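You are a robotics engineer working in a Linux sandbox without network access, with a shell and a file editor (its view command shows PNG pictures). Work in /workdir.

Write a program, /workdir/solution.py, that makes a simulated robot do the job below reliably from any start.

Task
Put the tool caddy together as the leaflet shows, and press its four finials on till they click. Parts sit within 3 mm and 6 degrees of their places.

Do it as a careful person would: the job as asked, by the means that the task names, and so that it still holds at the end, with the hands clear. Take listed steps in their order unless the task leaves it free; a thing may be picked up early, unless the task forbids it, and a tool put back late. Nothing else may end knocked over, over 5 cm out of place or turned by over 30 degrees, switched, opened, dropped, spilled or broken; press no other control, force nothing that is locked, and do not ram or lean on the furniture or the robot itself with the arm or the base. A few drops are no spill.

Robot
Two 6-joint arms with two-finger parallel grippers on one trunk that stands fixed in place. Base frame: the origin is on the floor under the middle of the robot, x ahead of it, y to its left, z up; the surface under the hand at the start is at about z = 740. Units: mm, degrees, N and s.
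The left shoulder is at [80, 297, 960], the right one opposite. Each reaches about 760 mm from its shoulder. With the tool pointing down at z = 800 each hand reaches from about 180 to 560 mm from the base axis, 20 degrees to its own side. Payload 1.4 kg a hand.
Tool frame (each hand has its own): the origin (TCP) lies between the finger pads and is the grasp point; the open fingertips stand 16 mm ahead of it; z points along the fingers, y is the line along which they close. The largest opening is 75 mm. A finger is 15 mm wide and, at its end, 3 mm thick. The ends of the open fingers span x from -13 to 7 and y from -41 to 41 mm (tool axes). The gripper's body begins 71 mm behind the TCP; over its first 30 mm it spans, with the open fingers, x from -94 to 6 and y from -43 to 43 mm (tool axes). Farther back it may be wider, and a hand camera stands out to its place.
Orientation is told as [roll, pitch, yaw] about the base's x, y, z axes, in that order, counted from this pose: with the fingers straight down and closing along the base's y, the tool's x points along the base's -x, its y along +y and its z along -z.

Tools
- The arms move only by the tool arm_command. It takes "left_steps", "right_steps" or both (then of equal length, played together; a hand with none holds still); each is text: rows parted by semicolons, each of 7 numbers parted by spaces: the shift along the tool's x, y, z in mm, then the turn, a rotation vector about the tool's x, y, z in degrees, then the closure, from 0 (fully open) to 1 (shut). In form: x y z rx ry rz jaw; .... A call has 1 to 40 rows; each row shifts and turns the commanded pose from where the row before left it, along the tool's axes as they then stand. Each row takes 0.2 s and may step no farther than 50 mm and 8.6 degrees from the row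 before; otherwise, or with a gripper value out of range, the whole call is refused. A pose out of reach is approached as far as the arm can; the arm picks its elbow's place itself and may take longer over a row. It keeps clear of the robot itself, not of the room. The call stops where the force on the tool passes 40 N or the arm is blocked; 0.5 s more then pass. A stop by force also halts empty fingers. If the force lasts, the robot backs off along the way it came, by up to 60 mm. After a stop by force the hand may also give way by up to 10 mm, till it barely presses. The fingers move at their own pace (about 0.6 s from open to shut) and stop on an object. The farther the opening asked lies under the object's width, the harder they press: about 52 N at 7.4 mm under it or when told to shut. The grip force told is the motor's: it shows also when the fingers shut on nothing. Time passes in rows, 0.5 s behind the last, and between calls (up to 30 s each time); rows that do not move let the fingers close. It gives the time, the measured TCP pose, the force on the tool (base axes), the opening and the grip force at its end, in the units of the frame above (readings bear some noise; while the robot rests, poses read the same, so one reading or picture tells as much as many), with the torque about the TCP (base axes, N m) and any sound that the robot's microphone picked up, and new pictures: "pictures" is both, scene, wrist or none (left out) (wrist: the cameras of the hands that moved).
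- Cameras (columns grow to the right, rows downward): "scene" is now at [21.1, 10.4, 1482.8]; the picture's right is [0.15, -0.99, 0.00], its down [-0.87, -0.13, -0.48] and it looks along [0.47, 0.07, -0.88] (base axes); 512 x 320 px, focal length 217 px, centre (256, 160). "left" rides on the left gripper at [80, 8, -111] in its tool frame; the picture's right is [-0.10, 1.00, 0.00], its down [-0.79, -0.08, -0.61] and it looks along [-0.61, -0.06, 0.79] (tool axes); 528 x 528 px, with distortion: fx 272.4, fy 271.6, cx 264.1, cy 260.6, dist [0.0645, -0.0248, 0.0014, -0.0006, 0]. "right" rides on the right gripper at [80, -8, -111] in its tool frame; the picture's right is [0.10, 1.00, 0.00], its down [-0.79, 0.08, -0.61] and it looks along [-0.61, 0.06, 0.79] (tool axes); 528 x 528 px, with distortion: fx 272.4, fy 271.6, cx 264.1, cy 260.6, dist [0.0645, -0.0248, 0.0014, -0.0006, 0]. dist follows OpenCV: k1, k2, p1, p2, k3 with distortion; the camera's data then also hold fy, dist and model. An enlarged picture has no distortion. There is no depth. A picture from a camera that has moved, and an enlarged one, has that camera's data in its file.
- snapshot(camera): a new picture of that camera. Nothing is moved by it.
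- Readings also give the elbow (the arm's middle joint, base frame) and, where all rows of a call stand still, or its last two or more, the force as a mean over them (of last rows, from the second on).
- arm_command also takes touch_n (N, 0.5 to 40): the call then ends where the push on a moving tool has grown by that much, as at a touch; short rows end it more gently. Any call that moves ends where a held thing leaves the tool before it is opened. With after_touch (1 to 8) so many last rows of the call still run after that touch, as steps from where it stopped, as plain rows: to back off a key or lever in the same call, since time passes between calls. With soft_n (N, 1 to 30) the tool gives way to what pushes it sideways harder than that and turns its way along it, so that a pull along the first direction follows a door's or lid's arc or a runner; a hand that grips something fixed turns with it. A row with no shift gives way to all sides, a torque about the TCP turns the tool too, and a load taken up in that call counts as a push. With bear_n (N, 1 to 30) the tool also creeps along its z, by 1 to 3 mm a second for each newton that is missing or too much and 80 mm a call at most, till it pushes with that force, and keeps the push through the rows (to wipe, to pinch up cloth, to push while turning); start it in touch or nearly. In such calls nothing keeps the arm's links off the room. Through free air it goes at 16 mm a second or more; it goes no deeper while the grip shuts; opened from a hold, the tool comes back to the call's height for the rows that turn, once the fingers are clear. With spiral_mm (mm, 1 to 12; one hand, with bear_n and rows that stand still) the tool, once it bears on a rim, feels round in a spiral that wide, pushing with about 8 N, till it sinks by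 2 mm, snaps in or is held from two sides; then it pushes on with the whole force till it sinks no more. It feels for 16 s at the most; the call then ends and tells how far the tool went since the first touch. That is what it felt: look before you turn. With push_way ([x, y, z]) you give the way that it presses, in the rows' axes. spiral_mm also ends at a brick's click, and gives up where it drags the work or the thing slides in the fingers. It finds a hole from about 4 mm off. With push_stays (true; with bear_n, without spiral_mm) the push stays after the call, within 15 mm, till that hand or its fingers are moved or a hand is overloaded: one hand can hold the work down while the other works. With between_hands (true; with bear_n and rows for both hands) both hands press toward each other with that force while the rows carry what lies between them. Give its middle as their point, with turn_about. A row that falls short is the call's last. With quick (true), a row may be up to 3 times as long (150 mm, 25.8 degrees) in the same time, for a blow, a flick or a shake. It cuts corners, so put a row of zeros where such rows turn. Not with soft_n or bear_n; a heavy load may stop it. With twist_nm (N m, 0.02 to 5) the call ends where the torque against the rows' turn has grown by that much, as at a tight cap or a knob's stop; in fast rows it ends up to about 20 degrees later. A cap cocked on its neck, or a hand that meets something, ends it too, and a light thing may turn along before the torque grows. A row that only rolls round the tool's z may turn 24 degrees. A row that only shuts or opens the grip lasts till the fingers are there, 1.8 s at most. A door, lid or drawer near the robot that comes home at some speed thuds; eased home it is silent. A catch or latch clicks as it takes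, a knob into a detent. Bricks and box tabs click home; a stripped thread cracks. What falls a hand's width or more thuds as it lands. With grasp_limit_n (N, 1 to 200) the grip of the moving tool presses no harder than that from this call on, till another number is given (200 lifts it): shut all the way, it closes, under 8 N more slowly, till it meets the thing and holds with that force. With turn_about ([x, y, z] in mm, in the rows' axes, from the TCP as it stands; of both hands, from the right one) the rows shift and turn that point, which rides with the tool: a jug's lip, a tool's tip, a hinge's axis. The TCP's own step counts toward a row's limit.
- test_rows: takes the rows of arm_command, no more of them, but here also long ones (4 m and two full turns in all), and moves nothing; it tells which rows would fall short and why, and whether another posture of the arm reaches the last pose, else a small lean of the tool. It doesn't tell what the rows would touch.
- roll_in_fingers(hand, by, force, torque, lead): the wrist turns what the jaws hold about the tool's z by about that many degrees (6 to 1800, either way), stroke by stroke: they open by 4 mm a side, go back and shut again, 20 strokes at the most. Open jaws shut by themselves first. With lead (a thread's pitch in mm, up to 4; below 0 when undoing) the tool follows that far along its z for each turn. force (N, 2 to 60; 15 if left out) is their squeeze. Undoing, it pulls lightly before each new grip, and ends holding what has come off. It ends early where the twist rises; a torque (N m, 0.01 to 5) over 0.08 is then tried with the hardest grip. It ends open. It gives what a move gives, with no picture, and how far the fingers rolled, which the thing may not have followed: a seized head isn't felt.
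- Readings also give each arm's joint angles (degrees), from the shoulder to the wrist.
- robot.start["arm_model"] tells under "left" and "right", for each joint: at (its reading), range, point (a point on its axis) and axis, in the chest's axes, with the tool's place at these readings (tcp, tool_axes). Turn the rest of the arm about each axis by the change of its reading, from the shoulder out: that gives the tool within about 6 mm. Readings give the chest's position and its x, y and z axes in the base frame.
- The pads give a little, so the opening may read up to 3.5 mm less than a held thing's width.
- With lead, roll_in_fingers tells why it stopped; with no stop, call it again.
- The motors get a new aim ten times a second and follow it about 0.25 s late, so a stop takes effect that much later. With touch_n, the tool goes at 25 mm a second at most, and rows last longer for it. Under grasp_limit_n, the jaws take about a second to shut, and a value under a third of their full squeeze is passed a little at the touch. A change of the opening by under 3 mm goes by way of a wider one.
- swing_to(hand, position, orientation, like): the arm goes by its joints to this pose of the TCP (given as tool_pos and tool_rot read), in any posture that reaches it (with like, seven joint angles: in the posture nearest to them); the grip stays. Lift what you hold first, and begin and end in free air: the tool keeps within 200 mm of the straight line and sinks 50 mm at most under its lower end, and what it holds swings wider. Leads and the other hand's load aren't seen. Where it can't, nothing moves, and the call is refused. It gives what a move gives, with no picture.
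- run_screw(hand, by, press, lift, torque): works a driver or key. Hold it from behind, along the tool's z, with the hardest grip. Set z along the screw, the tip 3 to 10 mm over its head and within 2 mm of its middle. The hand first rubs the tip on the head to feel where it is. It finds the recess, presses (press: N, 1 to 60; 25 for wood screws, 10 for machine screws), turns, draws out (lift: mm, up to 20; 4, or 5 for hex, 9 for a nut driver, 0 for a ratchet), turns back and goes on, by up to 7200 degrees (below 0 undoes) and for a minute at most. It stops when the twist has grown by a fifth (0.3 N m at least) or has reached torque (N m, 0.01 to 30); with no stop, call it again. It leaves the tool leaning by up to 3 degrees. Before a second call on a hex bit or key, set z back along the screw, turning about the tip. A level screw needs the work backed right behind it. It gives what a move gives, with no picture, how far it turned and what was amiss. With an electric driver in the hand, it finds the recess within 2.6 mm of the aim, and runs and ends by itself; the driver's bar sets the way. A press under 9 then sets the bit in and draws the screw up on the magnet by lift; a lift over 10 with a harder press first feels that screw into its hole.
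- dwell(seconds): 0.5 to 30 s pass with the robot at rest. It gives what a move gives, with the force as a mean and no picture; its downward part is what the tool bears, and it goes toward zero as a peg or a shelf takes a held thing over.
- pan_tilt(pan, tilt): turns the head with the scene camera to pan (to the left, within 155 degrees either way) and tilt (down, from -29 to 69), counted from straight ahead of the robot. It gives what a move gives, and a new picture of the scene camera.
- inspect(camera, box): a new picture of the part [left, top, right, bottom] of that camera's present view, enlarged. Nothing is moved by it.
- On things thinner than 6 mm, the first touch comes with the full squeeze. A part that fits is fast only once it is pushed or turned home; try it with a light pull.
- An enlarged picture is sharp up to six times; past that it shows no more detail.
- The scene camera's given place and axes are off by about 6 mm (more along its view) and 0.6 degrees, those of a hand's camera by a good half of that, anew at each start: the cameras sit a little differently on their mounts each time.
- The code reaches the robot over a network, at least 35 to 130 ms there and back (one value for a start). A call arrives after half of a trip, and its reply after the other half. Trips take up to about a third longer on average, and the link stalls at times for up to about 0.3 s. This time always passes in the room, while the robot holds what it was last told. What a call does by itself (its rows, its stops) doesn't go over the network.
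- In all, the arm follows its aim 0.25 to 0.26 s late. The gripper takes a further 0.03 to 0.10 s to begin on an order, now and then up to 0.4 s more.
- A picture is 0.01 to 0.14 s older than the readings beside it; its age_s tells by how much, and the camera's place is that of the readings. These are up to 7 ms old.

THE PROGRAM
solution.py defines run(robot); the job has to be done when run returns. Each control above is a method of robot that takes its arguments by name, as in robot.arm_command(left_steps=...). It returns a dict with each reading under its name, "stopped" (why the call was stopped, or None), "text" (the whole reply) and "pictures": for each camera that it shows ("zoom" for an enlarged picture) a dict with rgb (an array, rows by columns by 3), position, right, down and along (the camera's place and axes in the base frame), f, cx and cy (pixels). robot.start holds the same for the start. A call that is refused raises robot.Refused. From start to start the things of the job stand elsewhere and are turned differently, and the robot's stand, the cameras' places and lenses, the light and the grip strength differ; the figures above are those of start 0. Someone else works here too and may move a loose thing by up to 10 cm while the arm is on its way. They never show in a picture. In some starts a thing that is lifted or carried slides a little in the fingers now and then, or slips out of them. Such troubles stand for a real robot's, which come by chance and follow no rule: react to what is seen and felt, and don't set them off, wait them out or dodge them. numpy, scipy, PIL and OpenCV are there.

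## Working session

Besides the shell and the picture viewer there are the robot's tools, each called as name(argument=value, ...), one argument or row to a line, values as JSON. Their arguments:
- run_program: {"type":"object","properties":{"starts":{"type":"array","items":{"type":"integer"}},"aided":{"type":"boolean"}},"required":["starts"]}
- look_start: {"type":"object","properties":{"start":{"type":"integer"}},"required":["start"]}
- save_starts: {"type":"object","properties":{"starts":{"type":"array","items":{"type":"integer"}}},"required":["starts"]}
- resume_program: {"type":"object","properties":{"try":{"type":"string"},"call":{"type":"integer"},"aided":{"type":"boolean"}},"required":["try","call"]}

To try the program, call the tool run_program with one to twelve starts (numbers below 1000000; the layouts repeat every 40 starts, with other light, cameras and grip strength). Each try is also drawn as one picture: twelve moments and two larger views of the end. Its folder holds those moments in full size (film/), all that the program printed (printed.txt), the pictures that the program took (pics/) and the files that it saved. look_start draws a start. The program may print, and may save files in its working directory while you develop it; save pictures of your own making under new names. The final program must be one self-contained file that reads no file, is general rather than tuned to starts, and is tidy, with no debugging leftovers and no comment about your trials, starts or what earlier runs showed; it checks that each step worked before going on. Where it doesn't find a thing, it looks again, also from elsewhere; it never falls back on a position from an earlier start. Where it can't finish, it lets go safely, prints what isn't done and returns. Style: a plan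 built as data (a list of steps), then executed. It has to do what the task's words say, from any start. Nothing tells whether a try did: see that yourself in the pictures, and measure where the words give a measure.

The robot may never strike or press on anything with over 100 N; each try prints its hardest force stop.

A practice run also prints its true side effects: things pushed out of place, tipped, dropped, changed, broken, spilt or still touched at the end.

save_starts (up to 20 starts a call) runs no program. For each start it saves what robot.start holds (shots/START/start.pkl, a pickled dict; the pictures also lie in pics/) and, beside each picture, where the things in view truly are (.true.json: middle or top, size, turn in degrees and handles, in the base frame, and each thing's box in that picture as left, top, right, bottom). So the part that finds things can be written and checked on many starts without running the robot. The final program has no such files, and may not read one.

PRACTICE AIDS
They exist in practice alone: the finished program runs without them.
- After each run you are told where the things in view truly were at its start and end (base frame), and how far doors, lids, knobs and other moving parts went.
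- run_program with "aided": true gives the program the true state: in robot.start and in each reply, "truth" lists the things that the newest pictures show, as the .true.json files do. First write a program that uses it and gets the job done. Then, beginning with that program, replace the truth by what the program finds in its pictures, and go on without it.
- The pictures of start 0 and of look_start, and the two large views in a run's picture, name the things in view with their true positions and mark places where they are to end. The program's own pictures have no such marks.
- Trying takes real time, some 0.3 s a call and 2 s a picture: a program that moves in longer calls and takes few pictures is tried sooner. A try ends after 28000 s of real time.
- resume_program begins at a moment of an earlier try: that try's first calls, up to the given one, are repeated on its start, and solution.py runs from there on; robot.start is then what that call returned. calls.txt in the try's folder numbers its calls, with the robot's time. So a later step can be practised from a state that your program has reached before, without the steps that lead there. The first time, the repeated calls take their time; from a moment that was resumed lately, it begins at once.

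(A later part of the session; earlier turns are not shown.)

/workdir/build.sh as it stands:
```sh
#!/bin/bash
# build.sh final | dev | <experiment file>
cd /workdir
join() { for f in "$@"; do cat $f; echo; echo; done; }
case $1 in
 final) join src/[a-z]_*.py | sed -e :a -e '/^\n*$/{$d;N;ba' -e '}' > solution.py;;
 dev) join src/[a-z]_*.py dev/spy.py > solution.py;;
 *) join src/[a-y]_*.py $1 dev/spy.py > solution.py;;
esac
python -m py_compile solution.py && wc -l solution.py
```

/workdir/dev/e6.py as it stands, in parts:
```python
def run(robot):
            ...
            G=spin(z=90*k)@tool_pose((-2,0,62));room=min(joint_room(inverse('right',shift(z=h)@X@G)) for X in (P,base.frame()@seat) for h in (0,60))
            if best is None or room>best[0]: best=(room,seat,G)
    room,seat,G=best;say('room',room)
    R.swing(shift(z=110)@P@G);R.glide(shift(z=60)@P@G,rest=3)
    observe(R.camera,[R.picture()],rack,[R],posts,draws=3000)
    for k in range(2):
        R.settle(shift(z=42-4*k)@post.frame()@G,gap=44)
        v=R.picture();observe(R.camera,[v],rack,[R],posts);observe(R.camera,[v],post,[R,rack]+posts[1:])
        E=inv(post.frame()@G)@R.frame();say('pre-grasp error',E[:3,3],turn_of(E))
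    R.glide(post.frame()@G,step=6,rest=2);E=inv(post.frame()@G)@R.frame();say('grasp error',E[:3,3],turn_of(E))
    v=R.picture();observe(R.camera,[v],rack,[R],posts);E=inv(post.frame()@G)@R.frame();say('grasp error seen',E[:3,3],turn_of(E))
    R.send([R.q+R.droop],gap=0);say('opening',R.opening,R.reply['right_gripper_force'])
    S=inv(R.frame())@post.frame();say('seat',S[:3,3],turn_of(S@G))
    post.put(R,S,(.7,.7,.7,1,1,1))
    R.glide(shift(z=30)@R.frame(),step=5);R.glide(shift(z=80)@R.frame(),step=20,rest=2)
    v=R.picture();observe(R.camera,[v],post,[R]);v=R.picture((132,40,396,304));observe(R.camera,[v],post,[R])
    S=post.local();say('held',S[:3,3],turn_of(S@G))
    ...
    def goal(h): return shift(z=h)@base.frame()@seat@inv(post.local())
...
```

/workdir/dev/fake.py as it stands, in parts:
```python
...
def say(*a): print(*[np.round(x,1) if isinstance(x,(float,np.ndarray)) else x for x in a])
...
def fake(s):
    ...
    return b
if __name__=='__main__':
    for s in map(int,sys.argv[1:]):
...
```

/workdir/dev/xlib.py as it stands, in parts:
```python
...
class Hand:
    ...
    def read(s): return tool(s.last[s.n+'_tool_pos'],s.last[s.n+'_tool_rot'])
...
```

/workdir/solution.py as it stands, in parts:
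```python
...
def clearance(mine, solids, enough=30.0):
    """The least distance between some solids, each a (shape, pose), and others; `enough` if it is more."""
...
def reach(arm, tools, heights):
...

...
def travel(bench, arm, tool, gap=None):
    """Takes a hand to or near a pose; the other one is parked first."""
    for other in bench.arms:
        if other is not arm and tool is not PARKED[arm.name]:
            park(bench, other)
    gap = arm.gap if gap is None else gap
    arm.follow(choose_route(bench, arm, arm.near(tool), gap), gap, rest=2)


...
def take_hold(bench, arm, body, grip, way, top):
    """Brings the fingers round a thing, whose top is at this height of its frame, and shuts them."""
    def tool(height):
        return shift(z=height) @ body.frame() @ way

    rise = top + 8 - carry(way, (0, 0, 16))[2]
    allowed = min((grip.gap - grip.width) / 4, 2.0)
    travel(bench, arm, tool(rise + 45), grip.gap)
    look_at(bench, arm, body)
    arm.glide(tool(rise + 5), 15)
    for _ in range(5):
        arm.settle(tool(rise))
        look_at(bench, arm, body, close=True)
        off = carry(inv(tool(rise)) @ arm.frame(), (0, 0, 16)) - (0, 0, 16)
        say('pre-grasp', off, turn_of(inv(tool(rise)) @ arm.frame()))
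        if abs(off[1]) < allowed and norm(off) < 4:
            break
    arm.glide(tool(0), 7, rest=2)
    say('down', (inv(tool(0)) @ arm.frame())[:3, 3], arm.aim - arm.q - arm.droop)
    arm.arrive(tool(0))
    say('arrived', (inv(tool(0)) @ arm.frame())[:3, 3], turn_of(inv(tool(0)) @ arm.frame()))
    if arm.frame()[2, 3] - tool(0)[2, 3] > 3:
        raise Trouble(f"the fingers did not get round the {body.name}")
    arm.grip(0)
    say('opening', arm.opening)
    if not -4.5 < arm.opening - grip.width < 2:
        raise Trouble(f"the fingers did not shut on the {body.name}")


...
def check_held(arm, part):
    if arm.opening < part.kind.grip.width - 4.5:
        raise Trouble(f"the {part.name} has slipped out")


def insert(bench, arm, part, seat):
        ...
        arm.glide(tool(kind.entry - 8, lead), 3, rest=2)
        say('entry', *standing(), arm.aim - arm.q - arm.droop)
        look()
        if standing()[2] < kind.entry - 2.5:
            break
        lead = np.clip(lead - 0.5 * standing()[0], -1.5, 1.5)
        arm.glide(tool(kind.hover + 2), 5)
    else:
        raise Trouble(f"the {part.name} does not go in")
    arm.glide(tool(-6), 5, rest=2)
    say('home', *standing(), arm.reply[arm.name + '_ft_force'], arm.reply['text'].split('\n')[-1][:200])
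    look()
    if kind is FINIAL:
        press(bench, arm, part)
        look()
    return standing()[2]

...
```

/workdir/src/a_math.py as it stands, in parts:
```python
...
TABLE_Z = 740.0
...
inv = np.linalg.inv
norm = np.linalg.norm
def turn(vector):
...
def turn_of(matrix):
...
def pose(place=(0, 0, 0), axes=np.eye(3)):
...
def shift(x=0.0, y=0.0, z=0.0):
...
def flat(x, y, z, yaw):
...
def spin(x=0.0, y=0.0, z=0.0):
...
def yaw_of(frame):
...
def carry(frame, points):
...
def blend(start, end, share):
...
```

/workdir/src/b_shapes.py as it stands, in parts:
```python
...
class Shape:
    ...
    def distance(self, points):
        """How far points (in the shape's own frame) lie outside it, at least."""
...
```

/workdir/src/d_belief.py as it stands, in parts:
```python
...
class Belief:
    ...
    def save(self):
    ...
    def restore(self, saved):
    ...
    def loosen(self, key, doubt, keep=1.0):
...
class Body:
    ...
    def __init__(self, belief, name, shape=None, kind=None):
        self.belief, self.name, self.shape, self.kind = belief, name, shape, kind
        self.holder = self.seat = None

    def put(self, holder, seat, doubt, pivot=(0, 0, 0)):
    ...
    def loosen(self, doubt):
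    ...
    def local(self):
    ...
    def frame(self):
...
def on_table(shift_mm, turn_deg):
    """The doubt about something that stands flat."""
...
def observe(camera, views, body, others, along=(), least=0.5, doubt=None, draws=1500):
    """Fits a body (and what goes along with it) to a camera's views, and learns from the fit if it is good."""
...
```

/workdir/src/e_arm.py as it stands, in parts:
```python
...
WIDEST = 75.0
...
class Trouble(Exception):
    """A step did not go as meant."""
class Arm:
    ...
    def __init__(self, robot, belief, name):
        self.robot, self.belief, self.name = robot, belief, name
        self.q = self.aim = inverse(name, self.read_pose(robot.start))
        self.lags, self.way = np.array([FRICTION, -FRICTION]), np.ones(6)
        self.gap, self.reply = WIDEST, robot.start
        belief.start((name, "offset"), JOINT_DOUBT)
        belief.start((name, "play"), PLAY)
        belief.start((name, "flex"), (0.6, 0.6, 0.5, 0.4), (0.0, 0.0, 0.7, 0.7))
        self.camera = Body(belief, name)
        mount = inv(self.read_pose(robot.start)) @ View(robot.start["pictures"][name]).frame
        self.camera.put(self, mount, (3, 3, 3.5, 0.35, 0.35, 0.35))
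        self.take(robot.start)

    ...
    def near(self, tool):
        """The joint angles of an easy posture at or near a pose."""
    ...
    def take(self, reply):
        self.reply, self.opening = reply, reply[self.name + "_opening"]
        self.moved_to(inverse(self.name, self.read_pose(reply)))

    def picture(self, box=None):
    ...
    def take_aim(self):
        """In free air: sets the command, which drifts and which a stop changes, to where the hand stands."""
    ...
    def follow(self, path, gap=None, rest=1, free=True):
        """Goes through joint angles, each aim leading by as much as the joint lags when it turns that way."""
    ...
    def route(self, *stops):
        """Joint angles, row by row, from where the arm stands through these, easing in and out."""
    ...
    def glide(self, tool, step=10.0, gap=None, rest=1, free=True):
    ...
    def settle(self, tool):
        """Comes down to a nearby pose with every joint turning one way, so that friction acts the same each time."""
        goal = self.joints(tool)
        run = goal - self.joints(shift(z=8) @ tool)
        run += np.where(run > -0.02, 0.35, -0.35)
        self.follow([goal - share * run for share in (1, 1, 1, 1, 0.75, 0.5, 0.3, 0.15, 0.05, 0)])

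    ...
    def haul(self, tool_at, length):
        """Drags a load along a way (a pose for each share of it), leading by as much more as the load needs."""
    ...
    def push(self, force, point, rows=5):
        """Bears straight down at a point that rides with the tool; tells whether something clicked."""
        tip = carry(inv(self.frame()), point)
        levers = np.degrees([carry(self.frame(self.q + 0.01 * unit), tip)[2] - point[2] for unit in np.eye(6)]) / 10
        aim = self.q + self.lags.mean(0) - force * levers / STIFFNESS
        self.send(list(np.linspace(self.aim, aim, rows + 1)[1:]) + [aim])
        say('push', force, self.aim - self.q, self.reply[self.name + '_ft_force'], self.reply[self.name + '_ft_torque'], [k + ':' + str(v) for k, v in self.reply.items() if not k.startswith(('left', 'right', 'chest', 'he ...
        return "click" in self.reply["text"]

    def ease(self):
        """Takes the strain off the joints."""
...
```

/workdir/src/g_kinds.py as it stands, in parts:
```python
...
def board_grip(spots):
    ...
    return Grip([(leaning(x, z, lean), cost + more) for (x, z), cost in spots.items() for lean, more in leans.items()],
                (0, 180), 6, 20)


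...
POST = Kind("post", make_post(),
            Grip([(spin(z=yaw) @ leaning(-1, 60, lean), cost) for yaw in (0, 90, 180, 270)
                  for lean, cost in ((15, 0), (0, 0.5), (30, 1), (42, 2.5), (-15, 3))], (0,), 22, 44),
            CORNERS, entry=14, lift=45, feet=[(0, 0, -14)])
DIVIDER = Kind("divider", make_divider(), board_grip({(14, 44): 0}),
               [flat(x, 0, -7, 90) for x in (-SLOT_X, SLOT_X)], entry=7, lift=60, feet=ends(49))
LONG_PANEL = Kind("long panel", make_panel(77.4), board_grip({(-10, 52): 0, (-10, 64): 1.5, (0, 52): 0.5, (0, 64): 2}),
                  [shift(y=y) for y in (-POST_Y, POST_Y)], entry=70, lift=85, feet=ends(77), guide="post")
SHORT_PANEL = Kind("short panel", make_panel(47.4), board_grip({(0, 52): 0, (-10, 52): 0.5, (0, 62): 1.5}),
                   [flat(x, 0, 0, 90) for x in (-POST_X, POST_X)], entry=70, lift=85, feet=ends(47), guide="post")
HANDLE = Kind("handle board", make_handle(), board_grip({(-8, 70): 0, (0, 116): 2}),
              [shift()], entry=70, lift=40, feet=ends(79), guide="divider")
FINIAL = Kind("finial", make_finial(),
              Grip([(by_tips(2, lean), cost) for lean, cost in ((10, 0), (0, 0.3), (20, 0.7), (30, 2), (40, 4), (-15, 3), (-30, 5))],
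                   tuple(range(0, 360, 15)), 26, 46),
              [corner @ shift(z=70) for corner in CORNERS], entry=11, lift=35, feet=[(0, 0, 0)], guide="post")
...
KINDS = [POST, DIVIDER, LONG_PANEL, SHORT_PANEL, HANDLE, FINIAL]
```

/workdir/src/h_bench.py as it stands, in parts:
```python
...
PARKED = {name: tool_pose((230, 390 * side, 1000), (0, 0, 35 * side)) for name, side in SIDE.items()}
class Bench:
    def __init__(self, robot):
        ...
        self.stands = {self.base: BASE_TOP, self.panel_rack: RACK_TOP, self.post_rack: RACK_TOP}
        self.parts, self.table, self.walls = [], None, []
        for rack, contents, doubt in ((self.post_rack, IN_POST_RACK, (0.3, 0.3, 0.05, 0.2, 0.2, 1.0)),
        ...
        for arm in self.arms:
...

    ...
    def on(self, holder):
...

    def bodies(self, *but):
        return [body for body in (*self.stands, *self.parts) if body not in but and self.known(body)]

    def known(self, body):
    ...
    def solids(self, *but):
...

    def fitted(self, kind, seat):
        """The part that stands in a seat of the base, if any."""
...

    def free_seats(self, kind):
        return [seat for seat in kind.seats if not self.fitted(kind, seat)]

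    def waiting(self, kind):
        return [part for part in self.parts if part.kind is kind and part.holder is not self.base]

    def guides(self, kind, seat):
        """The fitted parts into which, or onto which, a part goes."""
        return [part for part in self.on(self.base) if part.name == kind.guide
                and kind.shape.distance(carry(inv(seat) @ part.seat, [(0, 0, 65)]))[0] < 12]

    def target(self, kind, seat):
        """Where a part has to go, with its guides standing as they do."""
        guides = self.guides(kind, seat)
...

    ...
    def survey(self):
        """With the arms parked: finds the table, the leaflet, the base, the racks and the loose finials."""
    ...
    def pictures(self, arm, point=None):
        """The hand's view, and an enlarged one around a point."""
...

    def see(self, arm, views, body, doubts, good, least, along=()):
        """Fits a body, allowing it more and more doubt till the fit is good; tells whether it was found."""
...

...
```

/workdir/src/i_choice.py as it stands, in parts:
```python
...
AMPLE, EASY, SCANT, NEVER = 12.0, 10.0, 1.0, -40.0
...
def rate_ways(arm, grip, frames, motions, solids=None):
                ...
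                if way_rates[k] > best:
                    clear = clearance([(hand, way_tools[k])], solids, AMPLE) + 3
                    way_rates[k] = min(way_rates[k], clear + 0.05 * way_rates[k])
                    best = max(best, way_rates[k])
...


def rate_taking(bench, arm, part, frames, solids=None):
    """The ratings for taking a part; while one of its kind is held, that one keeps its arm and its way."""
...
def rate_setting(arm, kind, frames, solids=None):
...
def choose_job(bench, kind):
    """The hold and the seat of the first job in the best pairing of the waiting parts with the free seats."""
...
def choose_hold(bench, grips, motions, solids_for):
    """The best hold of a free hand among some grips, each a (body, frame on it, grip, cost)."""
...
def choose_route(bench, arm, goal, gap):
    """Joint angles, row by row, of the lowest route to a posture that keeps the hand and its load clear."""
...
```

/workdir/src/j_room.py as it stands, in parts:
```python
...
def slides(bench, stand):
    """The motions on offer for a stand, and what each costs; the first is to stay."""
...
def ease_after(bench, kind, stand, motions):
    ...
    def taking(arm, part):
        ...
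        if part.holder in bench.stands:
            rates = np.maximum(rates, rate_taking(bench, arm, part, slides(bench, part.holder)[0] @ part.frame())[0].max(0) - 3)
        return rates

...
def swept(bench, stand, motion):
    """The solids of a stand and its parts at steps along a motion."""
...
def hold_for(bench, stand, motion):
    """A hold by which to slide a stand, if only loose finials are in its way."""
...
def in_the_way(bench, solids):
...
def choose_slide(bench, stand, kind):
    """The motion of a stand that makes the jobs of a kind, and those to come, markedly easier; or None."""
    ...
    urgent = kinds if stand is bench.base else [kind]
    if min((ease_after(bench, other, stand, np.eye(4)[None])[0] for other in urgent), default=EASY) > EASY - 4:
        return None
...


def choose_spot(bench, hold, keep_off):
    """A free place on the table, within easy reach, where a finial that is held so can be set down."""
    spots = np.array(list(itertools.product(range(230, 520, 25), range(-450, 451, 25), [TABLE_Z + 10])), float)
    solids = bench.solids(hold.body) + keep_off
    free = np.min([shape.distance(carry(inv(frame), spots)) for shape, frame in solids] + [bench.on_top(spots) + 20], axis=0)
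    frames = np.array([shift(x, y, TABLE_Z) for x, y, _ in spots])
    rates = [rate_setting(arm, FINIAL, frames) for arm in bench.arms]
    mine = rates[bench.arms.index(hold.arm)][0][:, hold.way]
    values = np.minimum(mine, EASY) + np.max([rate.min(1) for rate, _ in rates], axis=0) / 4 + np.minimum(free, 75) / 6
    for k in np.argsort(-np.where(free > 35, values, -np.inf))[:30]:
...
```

```bash
cd /workdir; python - <<'E'
p='src/h_bench.py';s=open(p).read()
s=s.replace("self.parts, self.table, self.walls = [], None, []","self.parts, self.table, self.walls, self.homes = [], None, [], {}")
s=s.replace('''    def bodies(self, *but):''','''    def held(self):
        return [part for part in self.parts if part.holder in self.arms]

    def loose(self):
        return [part for part in self.on(None) if self.known(part)]

    def bodies(self, *but):''')
a=s.index('    def fitted(self');b=s.index('    def target(self')
s=s[:a]+'''    def free_seats(self, kind):
        taken = [part.seat[:3, 3] for part in self.parts if part.kind is kind and part.fitted]
        return [seat for seat in kind.seats if all(norm(seat[:3, 3] - place) > 5 for place in taken)]

    def waiting(self, kind):
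        return [part for part in self.parts if part.kind is kind and not part.fitted and self.known(part)]

    def guides(self, kind, seat):
        """The fitted parts into which, or onto which, a part goes."""
        return [part for part in self.parts if part.fitted and part.name == kind.guide
                and kind.shape.distance(carry(inv(seat) @ part.seat, [(0, 0, 65)]))[0] < 12]

'''+s[b:]
a=s.index('    def see(self')
s=s[:a]+'''    def see(self, arm, views, body, doubts, good, least, along=(), seats=(np.eye(4),)):
        """Fits a body, allowing it more and more doubt, and other seats, till the fit is good; tells if it was found."""
        saved, seat, tried = self.belief.save(), body.seat, []
        for change, doubt in itertools.product(seats, doubts):
            self.belief.restore(saved)
            body.seat = seat @ change
            fit = observe(arm.camera, views, body, [arm] + self.bodies(body, *along), along, least, doubt, 2500)
            tried.append((fit.score - 0.03 * bool(tried), fit.score, body.seat, self.belief.save()))
            if fit.score >= good:
                break
        _, body.score, body.seat, learnt = max(tried, key=lambda entry: entry[0])
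        if body.score < least:
            body.seat = seat
        self.belief.restore(learnt)
        return body.score >= least

    def see_stand(self, arm, views, stand, least=0.44):
        """Finds a stand with its parts, or else by itself, as they may lean."""
        doubts, parts = [on_table(0.5, 0.3), on_table(6, 3)], self.on(stand)
        if not (self.see(arm, views, stand, doubts, 0.52, least, parts) or parts and self.see(arm, views, stand, doubts, 0.52, least)):
            raise Trouble(f"the {stand.name} is not where it was")

    def see_part(self, arm, views, part):
        """Finds a part that stands in a rack, in the base or on the table."""
        if part.holder is None:
            found = self.see(arm, views, part, [on_table(0.5, 0), on_table(10, 0)], 0.6, 0.45)
        elif part.holder is self.post_rack:
            quarters = [spin(z=yaw) for yaw in (0, 90, 180, 270)]
            found = self.see(arm, views, part, [(0.2, 0.2, 0, 0.1, 0.1, 1), (1, 1, 0.5, 2, 2, 3)], 0.66, 0.4, seats=quarters)
        else:
            found = self.see(arm, views, part, [(0.3, 0.2, 0.05, 0.2, 0.1, 0.2), (2, 1.5, 2, 3, 3, 2)], 0.55, 0.35)
        if not found:
            raise Trouble(f"the {part.name} is not where it was")

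    def see_held(self, arm, views, part):
        """Finds a part in the fingers, where it may have slid."""
        slid = [self.in_fingers(part, along, across) for along, across in ((0.2, 0.05), (3.5, 0.3))]
        if not self.see(arm, views, part, slid, 0.93 * part.best_score, 0.3):
            raise Trouble(f"the {part.name} is not seen in the fingers")
        part.best_score = max(part.best_score * 0.95, part.score)

    @staticmethod
    def in_fingers(part, along, across):
        """The doubt about a held part, which can shift and turn along the pads far more than across them."""
        axes = np.abs(part.seat[:3, :3].T) ** 2
        return np.sqrt(np.r_[axes @ np.square([along, across, along]), axes @ np.square([across, 1.5 * along, across])])
'''
open(p,'w').write(s)
p='src/d_belief.py';s=open(p).read()
s=s.replace("        self.holder = self.seat = None\n","        self.holder, self.seat, self.fitted = None, None, False\n")
open(p,'w').write(s)
p='src/e_arm.py';s=open(p).read()
s=s.replace('''        self.follow([goal - share * run for share in (1, 1, 1, 1, 0.75, 0.5, 0.3, 0.15, 0.05, 0)])''','''        count = int(norm(self.frame(goal - run)[:3, 3] - self.frame()[:3, 3]) / 12) + 2
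        self.follow([*np.linspace(self.q, goal - run, count)[1:],
                     *(goal - share * run for share in (1, 1, 0.75, 0.5, 0.3, 0.15, 0.05, 0))])''')
s=s.replace('''self.gap, self.reply = WIDEST, robot.start''','''self.gap, self.clicked = WIDEST, False''')
s=s.replace('''        self.reply, self.opening = reply, reply[self.name + "_opening"]
''','''        self.reply, self.opening = reply, reply[self.name + "_opening"]
        self.clicked |= "click" in reply.get("text", "")
''').replace('''        return "click" in self.reply["text"]
''','').replace("rides with the tool; tells whether something clicked.","rides with the tool.")
open(p,'w').write(s)
E
cat > src/k_hands.py <<'E'
# ----------------------------------------------------------------------------
# Taking, carrying and fitting
# ----------------------------------------------------------------------------

HOVER = 7.0
PECKS = [(0, 0), (0, 0), (0, 0), (0.9, 0), (-0.9, 0), (0, 0.9), (0, -0.9), (0, 0), (1.2, 1.2), (-1.2, -1.2), (1.2, -1.2), (-1.2, 1.2)]
SEATING_N, SNAPPING_N = (10,), (14, 22, 30, 34)


def travel(bench, arm, tool, gap=None):
    """Takes a hand to or near a pose; the other one is parked first."""
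    for other in bench.arms:
        if other is not arm and tool is not PARKED[arm.name]:
            park(bench, other)
    gap = arm.gap if gap is None else gap
    arm.follow(choose_route(bench, arm, arm.near(tool), gap), gap, rest=2)


def park(bench, arm):
    if norm(arm.frame()[:3, 3] - PARKED[arm.name][:3, 3]) > 60:
        travel(bench, arm, PARKED[arm.name])


def look_at(bench, arm, body, close=False):
    """Finds a stand, a part with its stand, or a loose part with the hand's camera."""
    views = bench.pictures(arm, carry(body.frame(), body.shape.middle) if close else None)
    stand = body.holder or body
    if stand in bench.stands:
        bench.see_stand(arm, views, stand)
    if body not in bench.stands:
        bench.see_part(arm, views, body)


def above(body, tool):
    """How far a tool has to rise for its fingertips to be level with a body's top."""
    return carry(body.frame(), body.shape.corners)[:, 2].max() - carry(tool, (0, 0, 16))[2]


def take_hold(bench, hold):
    """Brings the fingers round a thing and shuts them."""
    arm, body, grip = hold.arm, hold.body, hold.grip
    rise = above(body, hold.tool()) + 11
    travel(bench, arm, shift(z=rise + 40) @ hold.tool(), grip.gap)
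    look_at(bench, arm, body)
    for _ in range(6):
        arm.settle(shift(z=rise) @ hold.tool())
        look_at(bench, arm, body)
        off = carry(inv(shift(z=rise) @ hold.tool()) @ arm.frame(), (0, 0, 16)) - (0, 0, 16)
        say('pre-grasp', off)
        if abs(off[1]) > 2.5 or norm(off) > 5:
            continue
        arm.glide(hold.tool(), 7, free=False)
        say('down', (inv(hold.tool()) @ arm.frame())[:3, 3], turn_of(inv(hold.tool()) @ arm.frame()))
        short = arm.frame()[2, 3] - hold.tool()[2, 3]
        if short < 3:
            break
        arm.rise(rise - short)
    else:
        raise Trouble(f"the fingers did not get round the {body.name}")
    arm.ease()
    arm.grip(0)
    say('opening', arm.opening)
    if not -4.5 < arm.opening - grip.width < 2:
        raise Trouble(f"the fingers did not shut on the {body.name}")


def release(bench, arm, body, grip):
    """Opens the fingers and draws them off upward."""
    arm.ease()
    arm.grip(grip.gap)
    arm.rise(10, 5)
    arm.rise(above(body, arm.frame()) + 25)
    arm.take_aim()


def check_held(arm, part):
    if arm.opening < part.kind.grip.width - 4.5:
        raise Trouble(f"the {part.name} has slipped out")


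def pick(bench, hold):
    arm, part, kind = hold.arm, hold.body, hold.body.kind
    take_hold(bench, hold)
    off = inv(hold.tool()) @ arm.frame()
    tool = kind.grip.ways[hold.way][0] @ pose(off[:3, 3] * (1, 0, 1), turn(turn_of(off) * (0, 1, 0)))
    lift = max(kind.lift, kind.entry + 20) if part.holder is bench.base else kind.lift
    part.put(arm, inv(tool), [0] * 6, tool[:3, 3])
    part.loosen(bench.in_fingers(part, 1.2, 0.35))
    part.way, part.best_score = hold.way, 0.62
    arm.rise(20, 5)
    arm.rise(lift - 20)
    check_held(arm, part)


def insert(bench, arm, part, seat):
    """Lowers a held part into its seat; where it meets an edge, lifts it, looks and tries again."""
    kind = part.kind

    def tool(height, aside=(0, 0)):
        return bench.target(kind, seat) @ shift(*aside, height) @ inv(part.local())

    def feet():
        return carry(inv(bench.target(kind, seat)) @ part.frame(), kind.feet) - kind.feet

    def look(close):
        check_held(arm, part)
        points = carry(part.frame(), kind.feet)
        views = bench.pictures(arm, points[norm(points - arm.camera.frame()[:3, 3], axis=1).argmin()] if close else None)
        bench.see_held(arm, views, part)
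        bench.see_stand(arm, views, bench.base, 0.33 if close else 0.44)
        for guide in bench.guides(kind, seat):
            bench.see(arm, views, guide, [(0.1, 0.1, 0, 0.05, 0.05, 0.3)], 0.5, 0.45)
        say('feet', feet().ravel(), 'held', bench.belief[part])

    def lower(aside):
        for height in (*np.arange(kind.entry - 11, 0, -16), -7):
            arm.glide(tool(height, aside), 3.5 if height > kind.entry - 20 else 6, free=False)
            say('lower', float(height), feet().ravel())
            check_held(arm, part)
            if feet()[:, 2].mean() > height + 8.5:
                break
        return feet()[:, 2].mean()

    travel(bench, arm, tool(kind.entry + 45))
    look(close=False)
    arm.clicked = False
    for aside in PECKS:
        for _ in range(3):
            arm.settle(tool(kind.entry + HOVER, aside))
            say('settled', feet().ravel())
            if np.abs(feet()[:, :2] - aside).max() < 1.3:
                break
        look(close=True)
        if np.abs(feet()[:, :2] - aside).max() > 1.3:
            arm.settle(tool(kind.entry + HOVER, aside))
            say('settled', feet().ravel())
        if lower(aside) < kind.entry - 4.5 - 3 * (kind.entry > 20):
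            for force in SNAPPING_N if kind is FINIAL else SEATING_N:
                if not arm.clicked:
                    arm.push(force, carry(part.frame(), np.mean(kind.feet, axis=0)))
                    say('pushed', feet().ravel())
            arm.ease()
            say('eased', feet().ravel())
            if arm.clicked if kind is FINIAL else feet()[:, 2].mean() < 2:
                return
        arm.rise(kind.entry + HOVER - feet()[:, 2].mean(), 6)
    raise Trouble(f"the {part.name} does not go in")


def let_go(bench, arm, part, seat):
    """Lets go of a part in its seat, and looks whether it sits there."""
    kind, seat = part.kind, inv(bench.base.frame()) @ bench.target(part.kind, seat)
    part.put(bench.base, seat, (0.5, 0.5, 0.3, 0.6, 0.6, 0 if kind is FINIAL else 1.2))
    release(bench, arm, part, kind.grip)
    look_at(bench, arm, part)
    off = inv(seat) @ part.local()
    say('slack', bench.belief[part])
    part.fitted = (carry(off, kind.feet) - kind.feet)[:, 2].max() < 2.5 or kind is FINIAL


def set_down(bench, arm, part, keep_off=()):
    """Stands a held finial on a free place of the table."""
    spot = choose_spot(bench, arm, part, list(keep_off))
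    travel(bench, arm, shift(z=35) @ spot @ inv(part.local()))
    check_held(arm, part)
    bench.see_held(arm, bench.pictures(arm), part)
    arm.settle(shift(z=10) @ spot @ inv(part.local()))
    arm.glide(shift(z=-6) @ spot @ inv(part.local()), 4, free=False)
    part.put(None, shift(*part.frame()[:2, 3], TABLE_Z), on_table(3, 0))
    release(bench, arm, part, FINIAL.grip)
    look_at(bench, arm, part)


def move_finial(bench, finial, keep_off=()):
    hold = choose_hold(bench, [(finial, np.eye(4), FINIAL.grip, 0)], (np.eye(4), shift(z=FINIAL.lift)), bench.solids)
    if hold:
        pick(bench, hold)
        set_down(bench, hold.arm, finial, keep_off)
    return hold is not None


def slide(bench, stand, goal):
    """Slides a stand over the table, after moving the finials that are in its way."""
    motion = goal @ inv(stand.frame())
    for finial in in_the_way(bench, swept(bench, stand, motion)):
        move_finial(bench, finial, swept(bench, stand, motion))
    hold = hold_for(bench, stand, motion)
    if hold is None:
        raise Trouble(f"the {stand.name} cannot be slid")
    say('SLIDE', stand.name, stand.frame()[:2, 3], '->', goal[:2, 3], yaw_of(motion), hold.arm.name, hold.body.name, hold.score)
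    arm = hold.arm
    take_hold(bench, hold)
    start, tool = stand.frame(), inv(stand.frame()) @ arm.frame()
    bench.homes.setdefault(stand, start)
    length = norm((goal - start)[:3, 3]) + 1.5 * abs(yaw_of(goal @ inv(start)))
    arm.haul(lambda share: blend(start, goal, share) @ tool, length)
    now = arm.frame() @ inv(tool)
    stand.put(None, flat(*now[:2, 3], bench.stands[stand], yaw_of(now)), on_table(3, 2))
    release(bench, arm, hold.body, hold.grip)
    look_at(bench, arm, stand)
    say('slid', (inv(goal) @ stand.frame())[:3, 3], yaw_of(inv(goal) @ stand.frame()))
E
cat > src/z_run.py <<'E'
# ----------------------------------------------------------------------------
# The steps of the job
# ----------------------------------------------------------------------------

def take_stock(bench, _=None):
    """Lifts and parks the hands, and finds everything anew."""
    for arm in bench.arms:
        for part in bench.on(arm):
            if arm.opening < part.kind.grip.width - 4.5:
                part.holder = part.seat = None
        if bench.table is None:
            arm.follow(arm.route(arm.near(PARKED[arm.name])))
        elif norm(arm.frame()[:3, 3] - PARKED[arm.name][:3, 3]) > 60:
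            arm.ease()
            if not bench.on(arm) and arm.gap == 0:
                arm.grip(arm.opening + 8)
            arm.rise(20, 5)
            arm.rise(max(925 - arm.frame()[2, 3], 10))
            arm.take_aim()
            park(bench, arm)
    bench.survey()
    for body in bench.bodies(): body.holder is None and say(body.name, body.frame()[:3, 3], yaw_of(body.frame()))
    for part in bench.held():
        if part.kind is FINIAL:
            set_down(bench, part.holder, part)


def fit_all(bench, kind):
    """Fits the parts of a kind one by one, first sliding the base or their rack where the hands would not reach."""
    while bench.free_seats(kind):
        if not bench.waiting(kind):
            raise Trouble(f"a {kind.name} is not to be seen")
        for stand in dict.fromkeys([bench.base] + [part.holder for part in bench.waiting(kind)]):
            motion = choose_slide(bench, stand, kind) if stand in bench.stands else None
            if motion is not None:
                slide(bench, stand, motion @ stand.frame())
        hold, seat = choose_job(bench, kind)
        if kind is FINIAL and hold.score < 4 and move_finial(bench, hold.body):
            hold, seat = choose_job(bench, kind)
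        arm, part = hold.arm, hold.body
        say('JOB', kind.name, hold.score, arm.name, part.frame()[:3, 3], kind.grip.ways[hold.way][0][:3, 3], 'lean', np.degrees(np.arccos(-kind.grip.ways[hold.way][0][2, 2])), seat[:3, 3])
        if hold.score < -9:
            raise Trouble(f"a {kind.name} or its seat is out of reach")
        if part.holder is not arm:
            pick(bench, hold)
        insert(bench, arm, part, seat)
        let_go(bench, arm, part, seat)
        if not part.fitted:
            raise Trouble(f"the {kind.name} does not sit right")


def put_back(bench, _):
    """Slides the racks that were moved back to where they stood."""
    for rack, home in list(bench.homes.items()):
        def astray():
            return norm((rack.frame() - home)[:3, 3]) > 22 or abs(yaw_of(inv(home) @ rack.frame())) > 12

        if rack is not bench.base and astray():
            slide(bench, rack, home)
            if astray():
                raise Trouble(f"the {rack.name} is not back in its place")


def clear_hands(bench, _):
    for arm in bench.arms:
        park(bench, arm)


PLAN = [("find the parts", take_stock, None),
        ("stand the four posts in the base", fit_all, POST),
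        ("set the two dividers into their slots", fit_all, DIVIDER),
        ("slide the two long panels between the posts", fit_all, LONG_PANEL),
        ("slide the two short panels between the posts", fit_all, SHORT_PANEL),
        ("set the handle board into the dividers", fit_all, HANDLE),
        ("press the four finials on", fit_all, FINIAL),
        ("put the racks back", put_back, None),
        ("take the hands away", clear_hands, None)]
TRIES = 6


def carry_out(bench, action, subject):
    """Does a step; after trouble it takes stock and tries again."""
    for attempt in range(TRIES):
        try:
            if attempt and action is not take_stock:
                take_stock(bench)
            action(bench, subject)
            return True
        except (Trouble, bench.robot.Refused) as trouble:
            print(f"Trouble: {trouble}.")
            say('TROUBLE', trouble)
    return False


def run(robot):
    bench = Bench(robot)
    for k, (_, action, subject) in enumerate(PLAN):
        if not carry_out(bench, action, subject):
            print("Not done:", "; ".join(name for name, _, _ in PLAN[k:]))
            return
    print("The caddy is put together.")
E
python - <<'E'
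p='/workdir/src/j_room.py';s=open(p).read()
s=s.replace('def choose_spot(bench, hold, keep_off):','def choose_spot(bench, arm, finial, keep_off):').replace('where a finial that is held so can be set down','where a held finial can be set down')
s=s.replace("bench.solids(hold.body)","bench.solids(finial)").replace("rates = [rate_setting(arm, FINIAL, frames) for arm in bench.arms]\n    mine = rates[bench.arms.index(hold.arm)][0][:, hold.way]","rates = {each: rate_setting(each, FINIAL, frames)[0] for each in bench.arms}")
s=s.replace("np.minimum(mine, EASY) + np.max([rate.min(1) for rate, _ in rates], axis=0) / 4","np.minimum(rates[arm][:, finial.way], EASY) + np.max([rate.min(1) for rate in rates.values()], axis=0) / 4")
s=s.replace("hold.arm","arm").replace("hold.way","finial.way")
open(p,'w').write(s)
p='/workdir/dev/fake.py';s=open(p).read()
s=s[:s.index("if __name__")]+'''def shake(b,rs):
    for st in b.stands: st.seat=shift(*rs.normal(size=2)*(25,15))@st.seat@spin(z=rs.normal()*(60 if st is b.base else 6))
def movefin(b,f,off,out):
    h=choose_hold(b,[(f,np.eye(4),FINIAL.grip,0)],(np.eye(4),shift(z=35)),b.solids)
    if h is None: out.append('fin-STUCK');return False
    f.way=h.way;spot=choose_spot(b,h.arm,f,off);out.append(f"fin{h.score:.0f}>({spot[0,3]:.0f},{spot[1,3]:.0f})");f.seat=shift(*spot[:3,3]);return True
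def doslide(b,st,m,out):
    for f in in_the_way(b,swept(b,st,m)): movefin(b,f,swept(b,st,m),out)
    h=hold_for(b,st,m)
    if h is None: out.append('NOHOLD');return
    b.homes.setdefault(st,st.frame());d=(m@st.seat-st.seat)[:2,3];st.seat=m@st.seat
    out.append(f"[{st.name[:3]} {d[0]:.0f},{d[1]:.0f},{yaw_of(m):.0f} {h.arm.name[0]}:{h.body.name[:3]}{h.score:.0f}]")
if __name__=='__main__':
    builtins.say=lambda *a:None;import lib;lib.say=builtins.say
    for s in map(int,sys.argv[1:]):
        b=fake(s%100);out=[];t0=time.time()
        if s>=100: shake(b,np.random.default_rng(s))
        for kind in KINDS:
          out.append('|')
          while b.waiting(kind):
            for st in dict.fromkeys([b.base]+[p.holder for p in b.waiting(kind)]):
                m=choose_slide(b,st,kind) if st in b.stands else None
                if m is not None: doslide(b,st,m,out)
            h,seat=choose_job(b,kind)
            if kind is FINIAL and h.score<4 and movefin(b,h.body,[],out): h,seat=choose_job(b,kind)
            out.append(f"{h.arm.name[0]}{h.score:.0f}"+(f"/{np.degrees(np.arccos(-kind.grip.ways[h.way][0][2,2])):.0f}" if h.score<10 else ''));h.body.put(b.base,seat,[0]*6);h.body.fitted=True
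        for r,home in list(b.homes.items()):
            if r is not b.base: doslide(b,r,home@inv(r.frame()),out)
        print(s,' '.join(out),f'{time.time()-t0:.0f}s',flush=True)
'''
open(p,'w').write(s)
E
./build.sh dev; cd dev; (python fake.py 0 1 2 3 4 5 6 7 8 9 > /tmp/a.txt 2>&1 & python fake.py 10 11 12 13 14 15 16 17 18 19 > /tmp/b.txt 2>&1; wait); cat /tmp/a.txt /tmp/b.txt
```

```text
1802 solution.py
0 | r13 r12 r12 l8/30 | l12 l11 | l11 l1/12 | l12 l12 | l12 | l12 l12 l10 l7/30 7s
1 | fin13>(380,-450) [pos -30,30,0 r:pos8] r12 r12 l11 l7/42 | l12 l11 | [pan -60,5,0 l:pan10] l11 l1/12 | l12 l8/12 | l11 | l12 r11 r10 fin11>(380,-450) r3/40 [pos 30,-30,0 r:pos12] [pan 60,-5,0 l:pan12] 13s
2 | r11 r11 r7/42 l3/42 | l13 l11 | l11 l1/12 | l12 l12 | [pan -29,7,0 l:pan12] l11 | r12 l12 r6/40 [pan 29,-7,0 l:pan12] 6s
3 | [bas -90,0,60 l:bas9] r12 r12 r11 r7/42 | l12 l11 | [pan -194,-20,0 l:pan10] l10/24 l1/12 | l12 l11 | l12 | r12 r11 r11 l8/40 [pan 194,20,0 l:pan11] 10s
4 | [bas -90,30,0 l:bas9] r13 r12 r11 r7/42 | l12 l11 | [pan -60,-6,0 l:pan10] l10/24 l1/12 | l12 l11 | l12 | r12 r12 l11 r10 [pan 60,6,0 l:pan12] 10s
5 | r11 l11 r11 r11 | l12 l11 | l11 l1/12 | l12 l11 | l12 | l12 l12 r12 l11 8s
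6 | fin13>(380,-450) [pos -60,30,0 r:pos8] l11 fin10>(330,-75) [pos 0,30,0 r:pos8] l12 fin12>(405,-325) [pos -30,60,0 r:pos8] r11 l11 | l12 l11 | l11 l1/12 | l12 l11 | l12 | l12 r10 r8/40 fin5>(305,-25) l12 [pos 90,-120,0 r:pos13] 23s
7 | r13 r13 r12 r12 | l13 l11 | [pan -59,9,0 l:pan10] l11 l1/12 | l12 l12 | l11 | l12 r12 r12 r11 [pan 59,-9,0 l:pan12] 10s
8 | [bas -90,0,0 l:bas10] [pos -30,60,0 r:pos8] r13 r11 r8/42 l3/42 | l13 l11 | l11 l-1/24 | l12 l12 | [pan -44,9,0 l:pan12] l11 | l12 r12 l11 r5/40 [pos 30,-60,-0 r:pos12] [pan 44,-9,0 l:pan12] 9s
9 | r13 r12 r12 r7/42 | l12 l11 | l11 l1/12 | l12 l12 | [pan -45,-1,0 l:pan12] l12 | r12 l11 l7/30 fin2>(380,-450) r10 [pan 45,1,-0 l:pan12] 11s
10 | [bas -90,30,0 l:bas12] r13 r12 r11 l7/42 | l12 l11 | l12 l1/12 | l12 l12 | l12 | r11 l8/40 r8/30 r7/30 9s
11 | r12 r11 r11 r10 | l13 l11 | l11 l0/0 | l12 l9/0 | [pan -28,12,0 l:pan12] l11 | l11 r11 r10 r9/30 [pan 28,-12,0 l:pan12] 8s
12 | [bas -60,30,30 r:bas12] r13 r11 r12 r9/30 | l12 l11 | l11 l1/12 | l12 l10/24 | l12 | r12 r12 r11 l10 9s
13 | [bas -60,30,30 l:bas12] r13 r12 r12 r6/42 | l12 l11 | l11 l1/12 | l12 l11 | [pan -30,5,0 l:pan12] l12 | r11 r11 r11 l10/0 [pan 30,-5,-0 l:pan12] 12s
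14 | [bas -60,-30,0 l:bas12] r13 r12 r12 r7/42 | l12 l11 | [pan -85,31,0 l:pan10] l11 l1/12 | l12 l10/24 | l11 | l12 r12 r12 r11 [pan 85,-31,0 l:pan12] 10s
15 | [bas -60,-60,0 l:bas12] r13 r12 r11 r7/42 | l12 l11 | [pan -60,-6,0 l:pan10] l10/24 l1/12 | l12 l11 | l12 | r11 r10 r9/30 l8/40 [pan 60,6,0 l:pan12] 12s
16 | [pos -30,0,0 r:pos9] r13 r11 l11 l3/42 | l12 l11 | l9/24 l1/12 | l12 l11 | l11 | l12 r12 r10 fin-0>(380,-450) r10 [pos 30,0,0 r:pos13] 8s
17 | [bas 90,-30,0 l:bas12] r12 r11 r11 r7/42 | l12 l11 | l11 l1/12 | l12 l12 | l12 | l12 r12 r12 l10 9s
18 | r13 r11 r11 r9/0 | l12 l11 | l11 l1/12 | l12 l11 | l12 | l12 r11 fin-STUCK r-10/30 8s
19 | [bas 60,0,0 l:bas10] r13 r12 r11 r11 | [pan 73,17,0 l:sho8] l12 l11 | l12 l1/12 | l12 l11 | l12 | l12 r12 r11 r11 [pan -73,-17,0 l:pan12] 10s
```

```bash
cd /workdir; python - <<'E'
p='src/i_choice.py';s=open(p).read()
s=s.replace('''                    clear = clearance([(hand, way_tools[k])], solids, AMPLE) + 3
''','''                    clear = np.interp(clearance([(hand, way_tools[k])], solids, 9), (-9, -5, 0, 9), (-5, SCANT, 4, AMPLE))
''')
open(p,'w').write(s)
p='src/g_kinds.py';s=open(p).read()
s=s.replace("(0, 180), 6, 20)","(0, 180), 6, 17)").replace("(-15, 3), (-30, 5))]","(-15, 3), (-30, 5), (-45, 7))]")
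open(p,'w').write(s)
p='src/j_room.py';s=open(p).read()
s=s.replace('''            rates = np.maximum(rates, rate_taking(bench, arm, part, slides(bench, part.holder)[0] @ part.frame())[0].max(0) - 3)
''','''            at_best = rate_taking(bench, arm, part, slides(bench, part.holder)[0] @ part.frame())[0].max(0)
            rates = np.maximum(rates, at_best - (7 if kind is POST else 1))
''').replace("+ np.minimum(free, 75) / 6","+ np.minimum(free, 65) / 6\n    values -= np.abs(spots[:, 1]) / 150")
s=s.replace("> EASY - 4:","> EASY - 3:")
open(p,'w').write(s)
E
cd dev; (python fake.py 1 2 3 6 8 16 18 > /tmp/a.txt 2>&1 & python fake.py 103 108 119 117 215 214 > /tmp/b.txt 2>&1; wait); cat /tmp/a.txt /tmp/b.txt
cat > e11.py <<'E'
exec(open('/workdir/src/z_run.py').read()) if False else None
E
cd ..; cat > build.sh <<'E'
#!/bin/bash
# build.sh final | dev | <experiment file>
cd /workdir
join() { for f in "$@"; do cat $f; echo; echo; done; }
case $1 in
 final) join src/[a-z]_*.py | grep -v -E '(^ *| and |: )say\(' | sed -e :a -e '/^\n*$/{$d;N;ba' -e '}' > solution.py;;
 dev) join src/[a-z]_*.py dev/spy.py > solution.py;;
 *) join src/[a-z]_*.py $1 dev/spy.py > solution.py;;
esac
python -m py_compile solution.py && wc -l solution.py
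E
cat > dev/e11.py <<'E'
_full=run
def run(robot):
    global TRIES
    TRIES=2
    if abs(robot.start['right_tool_pos'][0]-260.9)<.5 and abs(robot.start['right_tool_pos'][1]+70.1)<.5:
        del PLAN[2:6]
    else:
        del PLAN[4:7]
    _full(robot)
E
./build.sh dev/e11.py
```

```text
1 | [bas -30,0,0 l:bas12] r12 r12 l10/42 r7/42 | l12 l12 | [pan -60,5,0 l:pan11] l12 l3/12 | l12 l12 | l11 | l12 l11 r11 r10 [pan 60,-5,0 l:pan12] 11s
2 | r11 r11 r8/42 l4/42 | l13 l13 | l12 l3/12 | l12 l12 | [pan -29,7,0 l:pan12] l11 | r12 l12 r6/40 [pan 29,-7,0 l:pan12] 8s
3 | [bas -90,0,60 l:bas9] r12 r12 r11 r7/42 | l12 l12 | [pan -194,-20,0 l:pan11] l10/24 l3/12 | l12 l11 | l12 | r12 r11 r11 l8/30 [pan 194,20,0 l:pan11] 11s
6 | [bas -30,-60,0 l:bas12] r12 r11 r8/42 l1/42 | l12 l12 | l12 l3/12 | l12 l12 | l12 | l12 r12 l12 l5/30 10s
8 | fin13>(405,-200) [bas -150,-60,0 l:bas10] r12 r12 r10/30 r7/42 | l13 l13 | [pan -44,9,0 l:pan11] l12 l3/12 | l12 l12 | l11 | r12 l12 r11 r8/40 [pan 44,-9,0 l:pan12] 15s
16 | [bas -30,-30,0 l:bas12] r13 r12 r11 r7/42 | l13 l12 | l10/24 l3/12 | l13 l11 | l11 | r12 r11 l11 r7/40 11s
18 | r13 r11 r11 r9/0 | l12 l12 | l12 l3/12 | l12 l11 | l12 | l12 r11 fin2>(255,-50) r11 11s
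103 | [bas -90,30,30 l:bas7] r12 r11 r12 r7/42 | [bas 0,30,0 l:bas12] l12 l12 | [pan -90,5,0 l:pan11] l11 [pan -45,3,0 l:pan11] l2/24 | l12 l10/24 | [pan -30,2,0 l:pan12] l12 | l12 r11 r10 r10 [pan 165,-10,0 l:pan12] 14s
108 | r10 fin13>(405,-200) [bas -180,-60,0 r:pos5] r12 r11 r8/42 | l13 l12 | l9/24 l3/12 | l12 l11 | [pan -30,2,0 l:pan12] l11 | r12 r12 l11 r5/40 [pan 30,-2,0 l:pan12] 18s
119 | [bas 30,0,0 r:bas5] r12 r11 l11 r11 | [pan 73,19,0 l:sho8] l11 l10/0 | l9/24 l3/12 | l12 l9/0 | l12 | l12 r11 r10 r10 [pan -73,-19,0 l:pan12] 11s
117 | [bas 90,-30,0 l:bas10] r12 r11 r11 r7/42 | l13 l12 | l12 l3/12 | l12 l12 | [pan -30,-1,0 l:pan12] l12 | l12 r11 r11 l10 [pan 30,1,0 l:pan12] 11s
215 | [bas -60,-60,30 l:bas12] r13 r12 r8/42 r8/42 | l13 l12 | [bas 0,30,0 l:div8] [pan -75,7,0 l:pan11] l9/24 l3/12 | l12 l12 | l12 | r11 r10 l8/40 r5/40 [pan 75,-7,-0 l:pan12] 14s
214 | [bas -120,-30,0 l:bas12] r12 r12 r12 r11 | l13 l13 | [pan -87,25,0 l:pan11] l11 l3/12 | l12 l12 | l11 | r12 r12 l11 r10 [pan 87,-25,-0 l:pan12] 12s
1815 solution.py
```

run_program(
  starts=[0,3],
)

```text
start 0: the program ran to its end; ended at 320 s after 153 calls; force stops 0; side effects: cd finial2 is still touched; picture: runs/018_start0/film.png
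truly, at the start (base frame, mm): caddy base middle [406.0, 79.0, 748.0], turned -66.0 degrees; grooved post middle [449.0, -109.0, 793.0], turned -102.0 degrees; grooved post middle [437.0, -165.0, 793.0], turned 168.0 degrees; grooved post middle [424.0, -222.0, 793.0], turned -12.0 degrees; grooved post middle [412.0, -279.0, 793.0], turned -102.0 degrees; cross divider middle [285.0, 377.0, 777.0], turned -101.0 degrees; short panel middle [367.0, 361.0, 781.0], turned -101.0 degrees; long panel middle [450.0, 346.0, 781.0], turned -101.0 degrees; cross divider middle [326.0, 369.0, 777.0], turned -101.0 degrees; short panel middle [409.0, 354.0, 781.0], turned -101.0 degrees; long panel middle [491.0, 338.0, 781.0], turned -101.0 degrees; handle board middle [533.0, 331.0, 807.0], turned -101.0 degrees; turned finial middle [561.0, 34.0, 753.0], turned -20.0 degrees; turned finial middle [245.0, 214.0, 753.0], turned -156.0 degrees; turned finial middle [251.0, -160.0, 753.0], turned 30.0 degrees; turned finial middle [249.0, -79.0, 753.0], turned -6.0 degrees
truly, at the end (base frame, mm): caddy base middle [406.0, 79.0, 748.0], turned -66.0 degrees; grooved post middle [420.0, 176.0, 789.0], turned -155.0 degrees; grooved post middle [489.0, 26.0, 789.0], turned 114.0 degrees; grooved post middle [273.0, 20.0, 788.0], turned 36.0 degrees; grooved post middle [324.0, 133.0, 789.0], turned -66.0 degrees; cross divider middle [285.0, 377.0, 777.0], turned -101.0 degrees; short panel middle [367.0, 361.0, 781.0], turned -101.0 degrees; long panel middle [450.0, 346.0, 781.0], turned -101.0 degrees; cross divider middle [326.0, 369.0, 777.0], turned -101.0 degrees; short panel middle [409.0, 354.0, 781.0], turned -101.0 degrees; long panel middle [491.0, 338.0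, 781.0], turned -101.0 degrees; handle board middle [533.0, 331.0, 807.0], turned -101.0 degrees; turned finial middle [561.0, 34.0, 753.0], turned -20.0 degrees; turned finial middle [245.0, 214.0, 753.0], turned -156.0 degrees; turned finial middle [267.0, 16.0, 837.0], turned -39.0 degrees; turned finial middle [249.0, -79.0, 753.0], turned -6.0 degrees
Trouble: the right arm was stopped (stopped in row 6 (right hand): the arm was blocked; the commanded pose is now the measured one).
e "solution.py", line 1685, in take_stock
    set_down(bench, part.holder, part)
    ~~~~~~~~^^^^^^^^^^^^^^^^^^^^^^^^^^
  File "solution.py", line 1627, in set_down
    release(bench, arm, part, FINIAL.grip)
    ~~~~~~~^^^^^^^^^^^^^^^^^^^^^^^^^^^^^^^
  File "solution.py", line 1529, in release
    arm.rise(above(body, arm.frame()) + 25)
    ~~~~~~~~^^^^^^^^^^^^^^^^^^^^^^^^^^^^^^^
  File "solution.py", line 791, in rise
    tools = [shift(z=z) @ start for z in np.linspace(0, height, int(height / step) + 2)]
                                         ~~~~~~~~~~~^^^^^^^^^^^^^^^^^^^^^^^^^^^^^^^^^^^
    raise ValueError(
        f"Number of samples, {num}, must be non-negative."
    )
ValueError: Number of samples, -1, must be non-negative.

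real 585 s, calls 153

start 3: the program ran to its end; ended at 521 s after 272 calls; force stops 0; side effects: cd post0 is still touched; picture: runs/018_start3/film.png
truly, at the start (base frame, mm): caddy base middle [520.0, 26.0, 748.0], turned 34.0 degrees; grooved post middle [595.0, -219.0, 793.0], turned -108.0 degrees; grooved post middle [576.0, -274.0, 793.0], turned 162.0 degrees; grooved post middle [540.0, -384.0, 793.0], turned -108.0 degrees; cross divider middle [489.0, 234.0, 777.0], turned -84.0 degrees; short panel middle [572.0, 243.0, 781.0], turned -84.0 degrees; long panel middle [656.0, 252.0, 781.0], turned -84.0 degrees; cross divider middle [531.0, 238.0, 777.0], turned -84.0 degrees; short panel middle [614.0, 248.0, 781.0], turned -84.0 degrees; long panel middle [698.0, 257.0, 781.0], turned -84.0 degrees; handle board middle [739.0, 262.0, 807.0], turned -84.0 degrees; turned finial middle [456.0, -185.0, 753.0], turned 145.0 degrees; turned finial middle [518.0, -460.0, 753.0], turned 86.0 degrees; turned finial middle [389.0, -134.0, 753.0], turned 75.0 degrees; turned finial middle [459.0, -454.0, 753.0], turned -146.0 degrees; post rack middle [567.0, -302.0, 750.0], turned -108.0 degrees
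truly, at the end (base frame, mm): caddy base middle [429.0, 61.0, 748.0], turned 34.0 degrees; grooved post middle [477.0, 155.0, 808.0], turned -146.0 degrees; grooved post middle [575.0, -274.0, 793.0], turned 162.0 degrees; grooved post middle [390.0, -29.0, 789.0], turned 33.0 degrees; grooved post middle [330.0, 59.0, 789.0], turned -56.0 degrees; cross divider middle [489.0, 234.0, 777.0], turned -84.0 degrees; short panel middle [572.0, 243.0, 781.0], turned -84.0 degrees; long panel middle [656.0, 252.0, 781.0], turned -84.0 degrees; cross divider middle [531.0, 238.0, 777.0], turned -84.0 degrees; short panel middle [614.0, 248.0, 781.0], turned -84.0 degrees; long panel middle [698.0, 257.0, 781.0], turned -84.0 degrees; handle board middle [739.0, 262.0, 807.0], turned -84.0 degrees; turned finial middle [518.0, -460.0, 753.0], turned 86.0 degrees; turned finial middle [389.0, -134.0, 753.0], turned 75.0 degrees; turned finial middle [459.0, -454.0, 753.0], turned -146.0 degrees; panel rack middle [614.0, 248.0, 750.0], turned -84.0 degrees
Trouble: the post does not go in.
Trouble: the post does not go in.
Not done: stand the four posts in the base; set the two dividers into their slots; slide the two long panels between the posts; put the racks back; take the hands away
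real 999 s, calls 272
```

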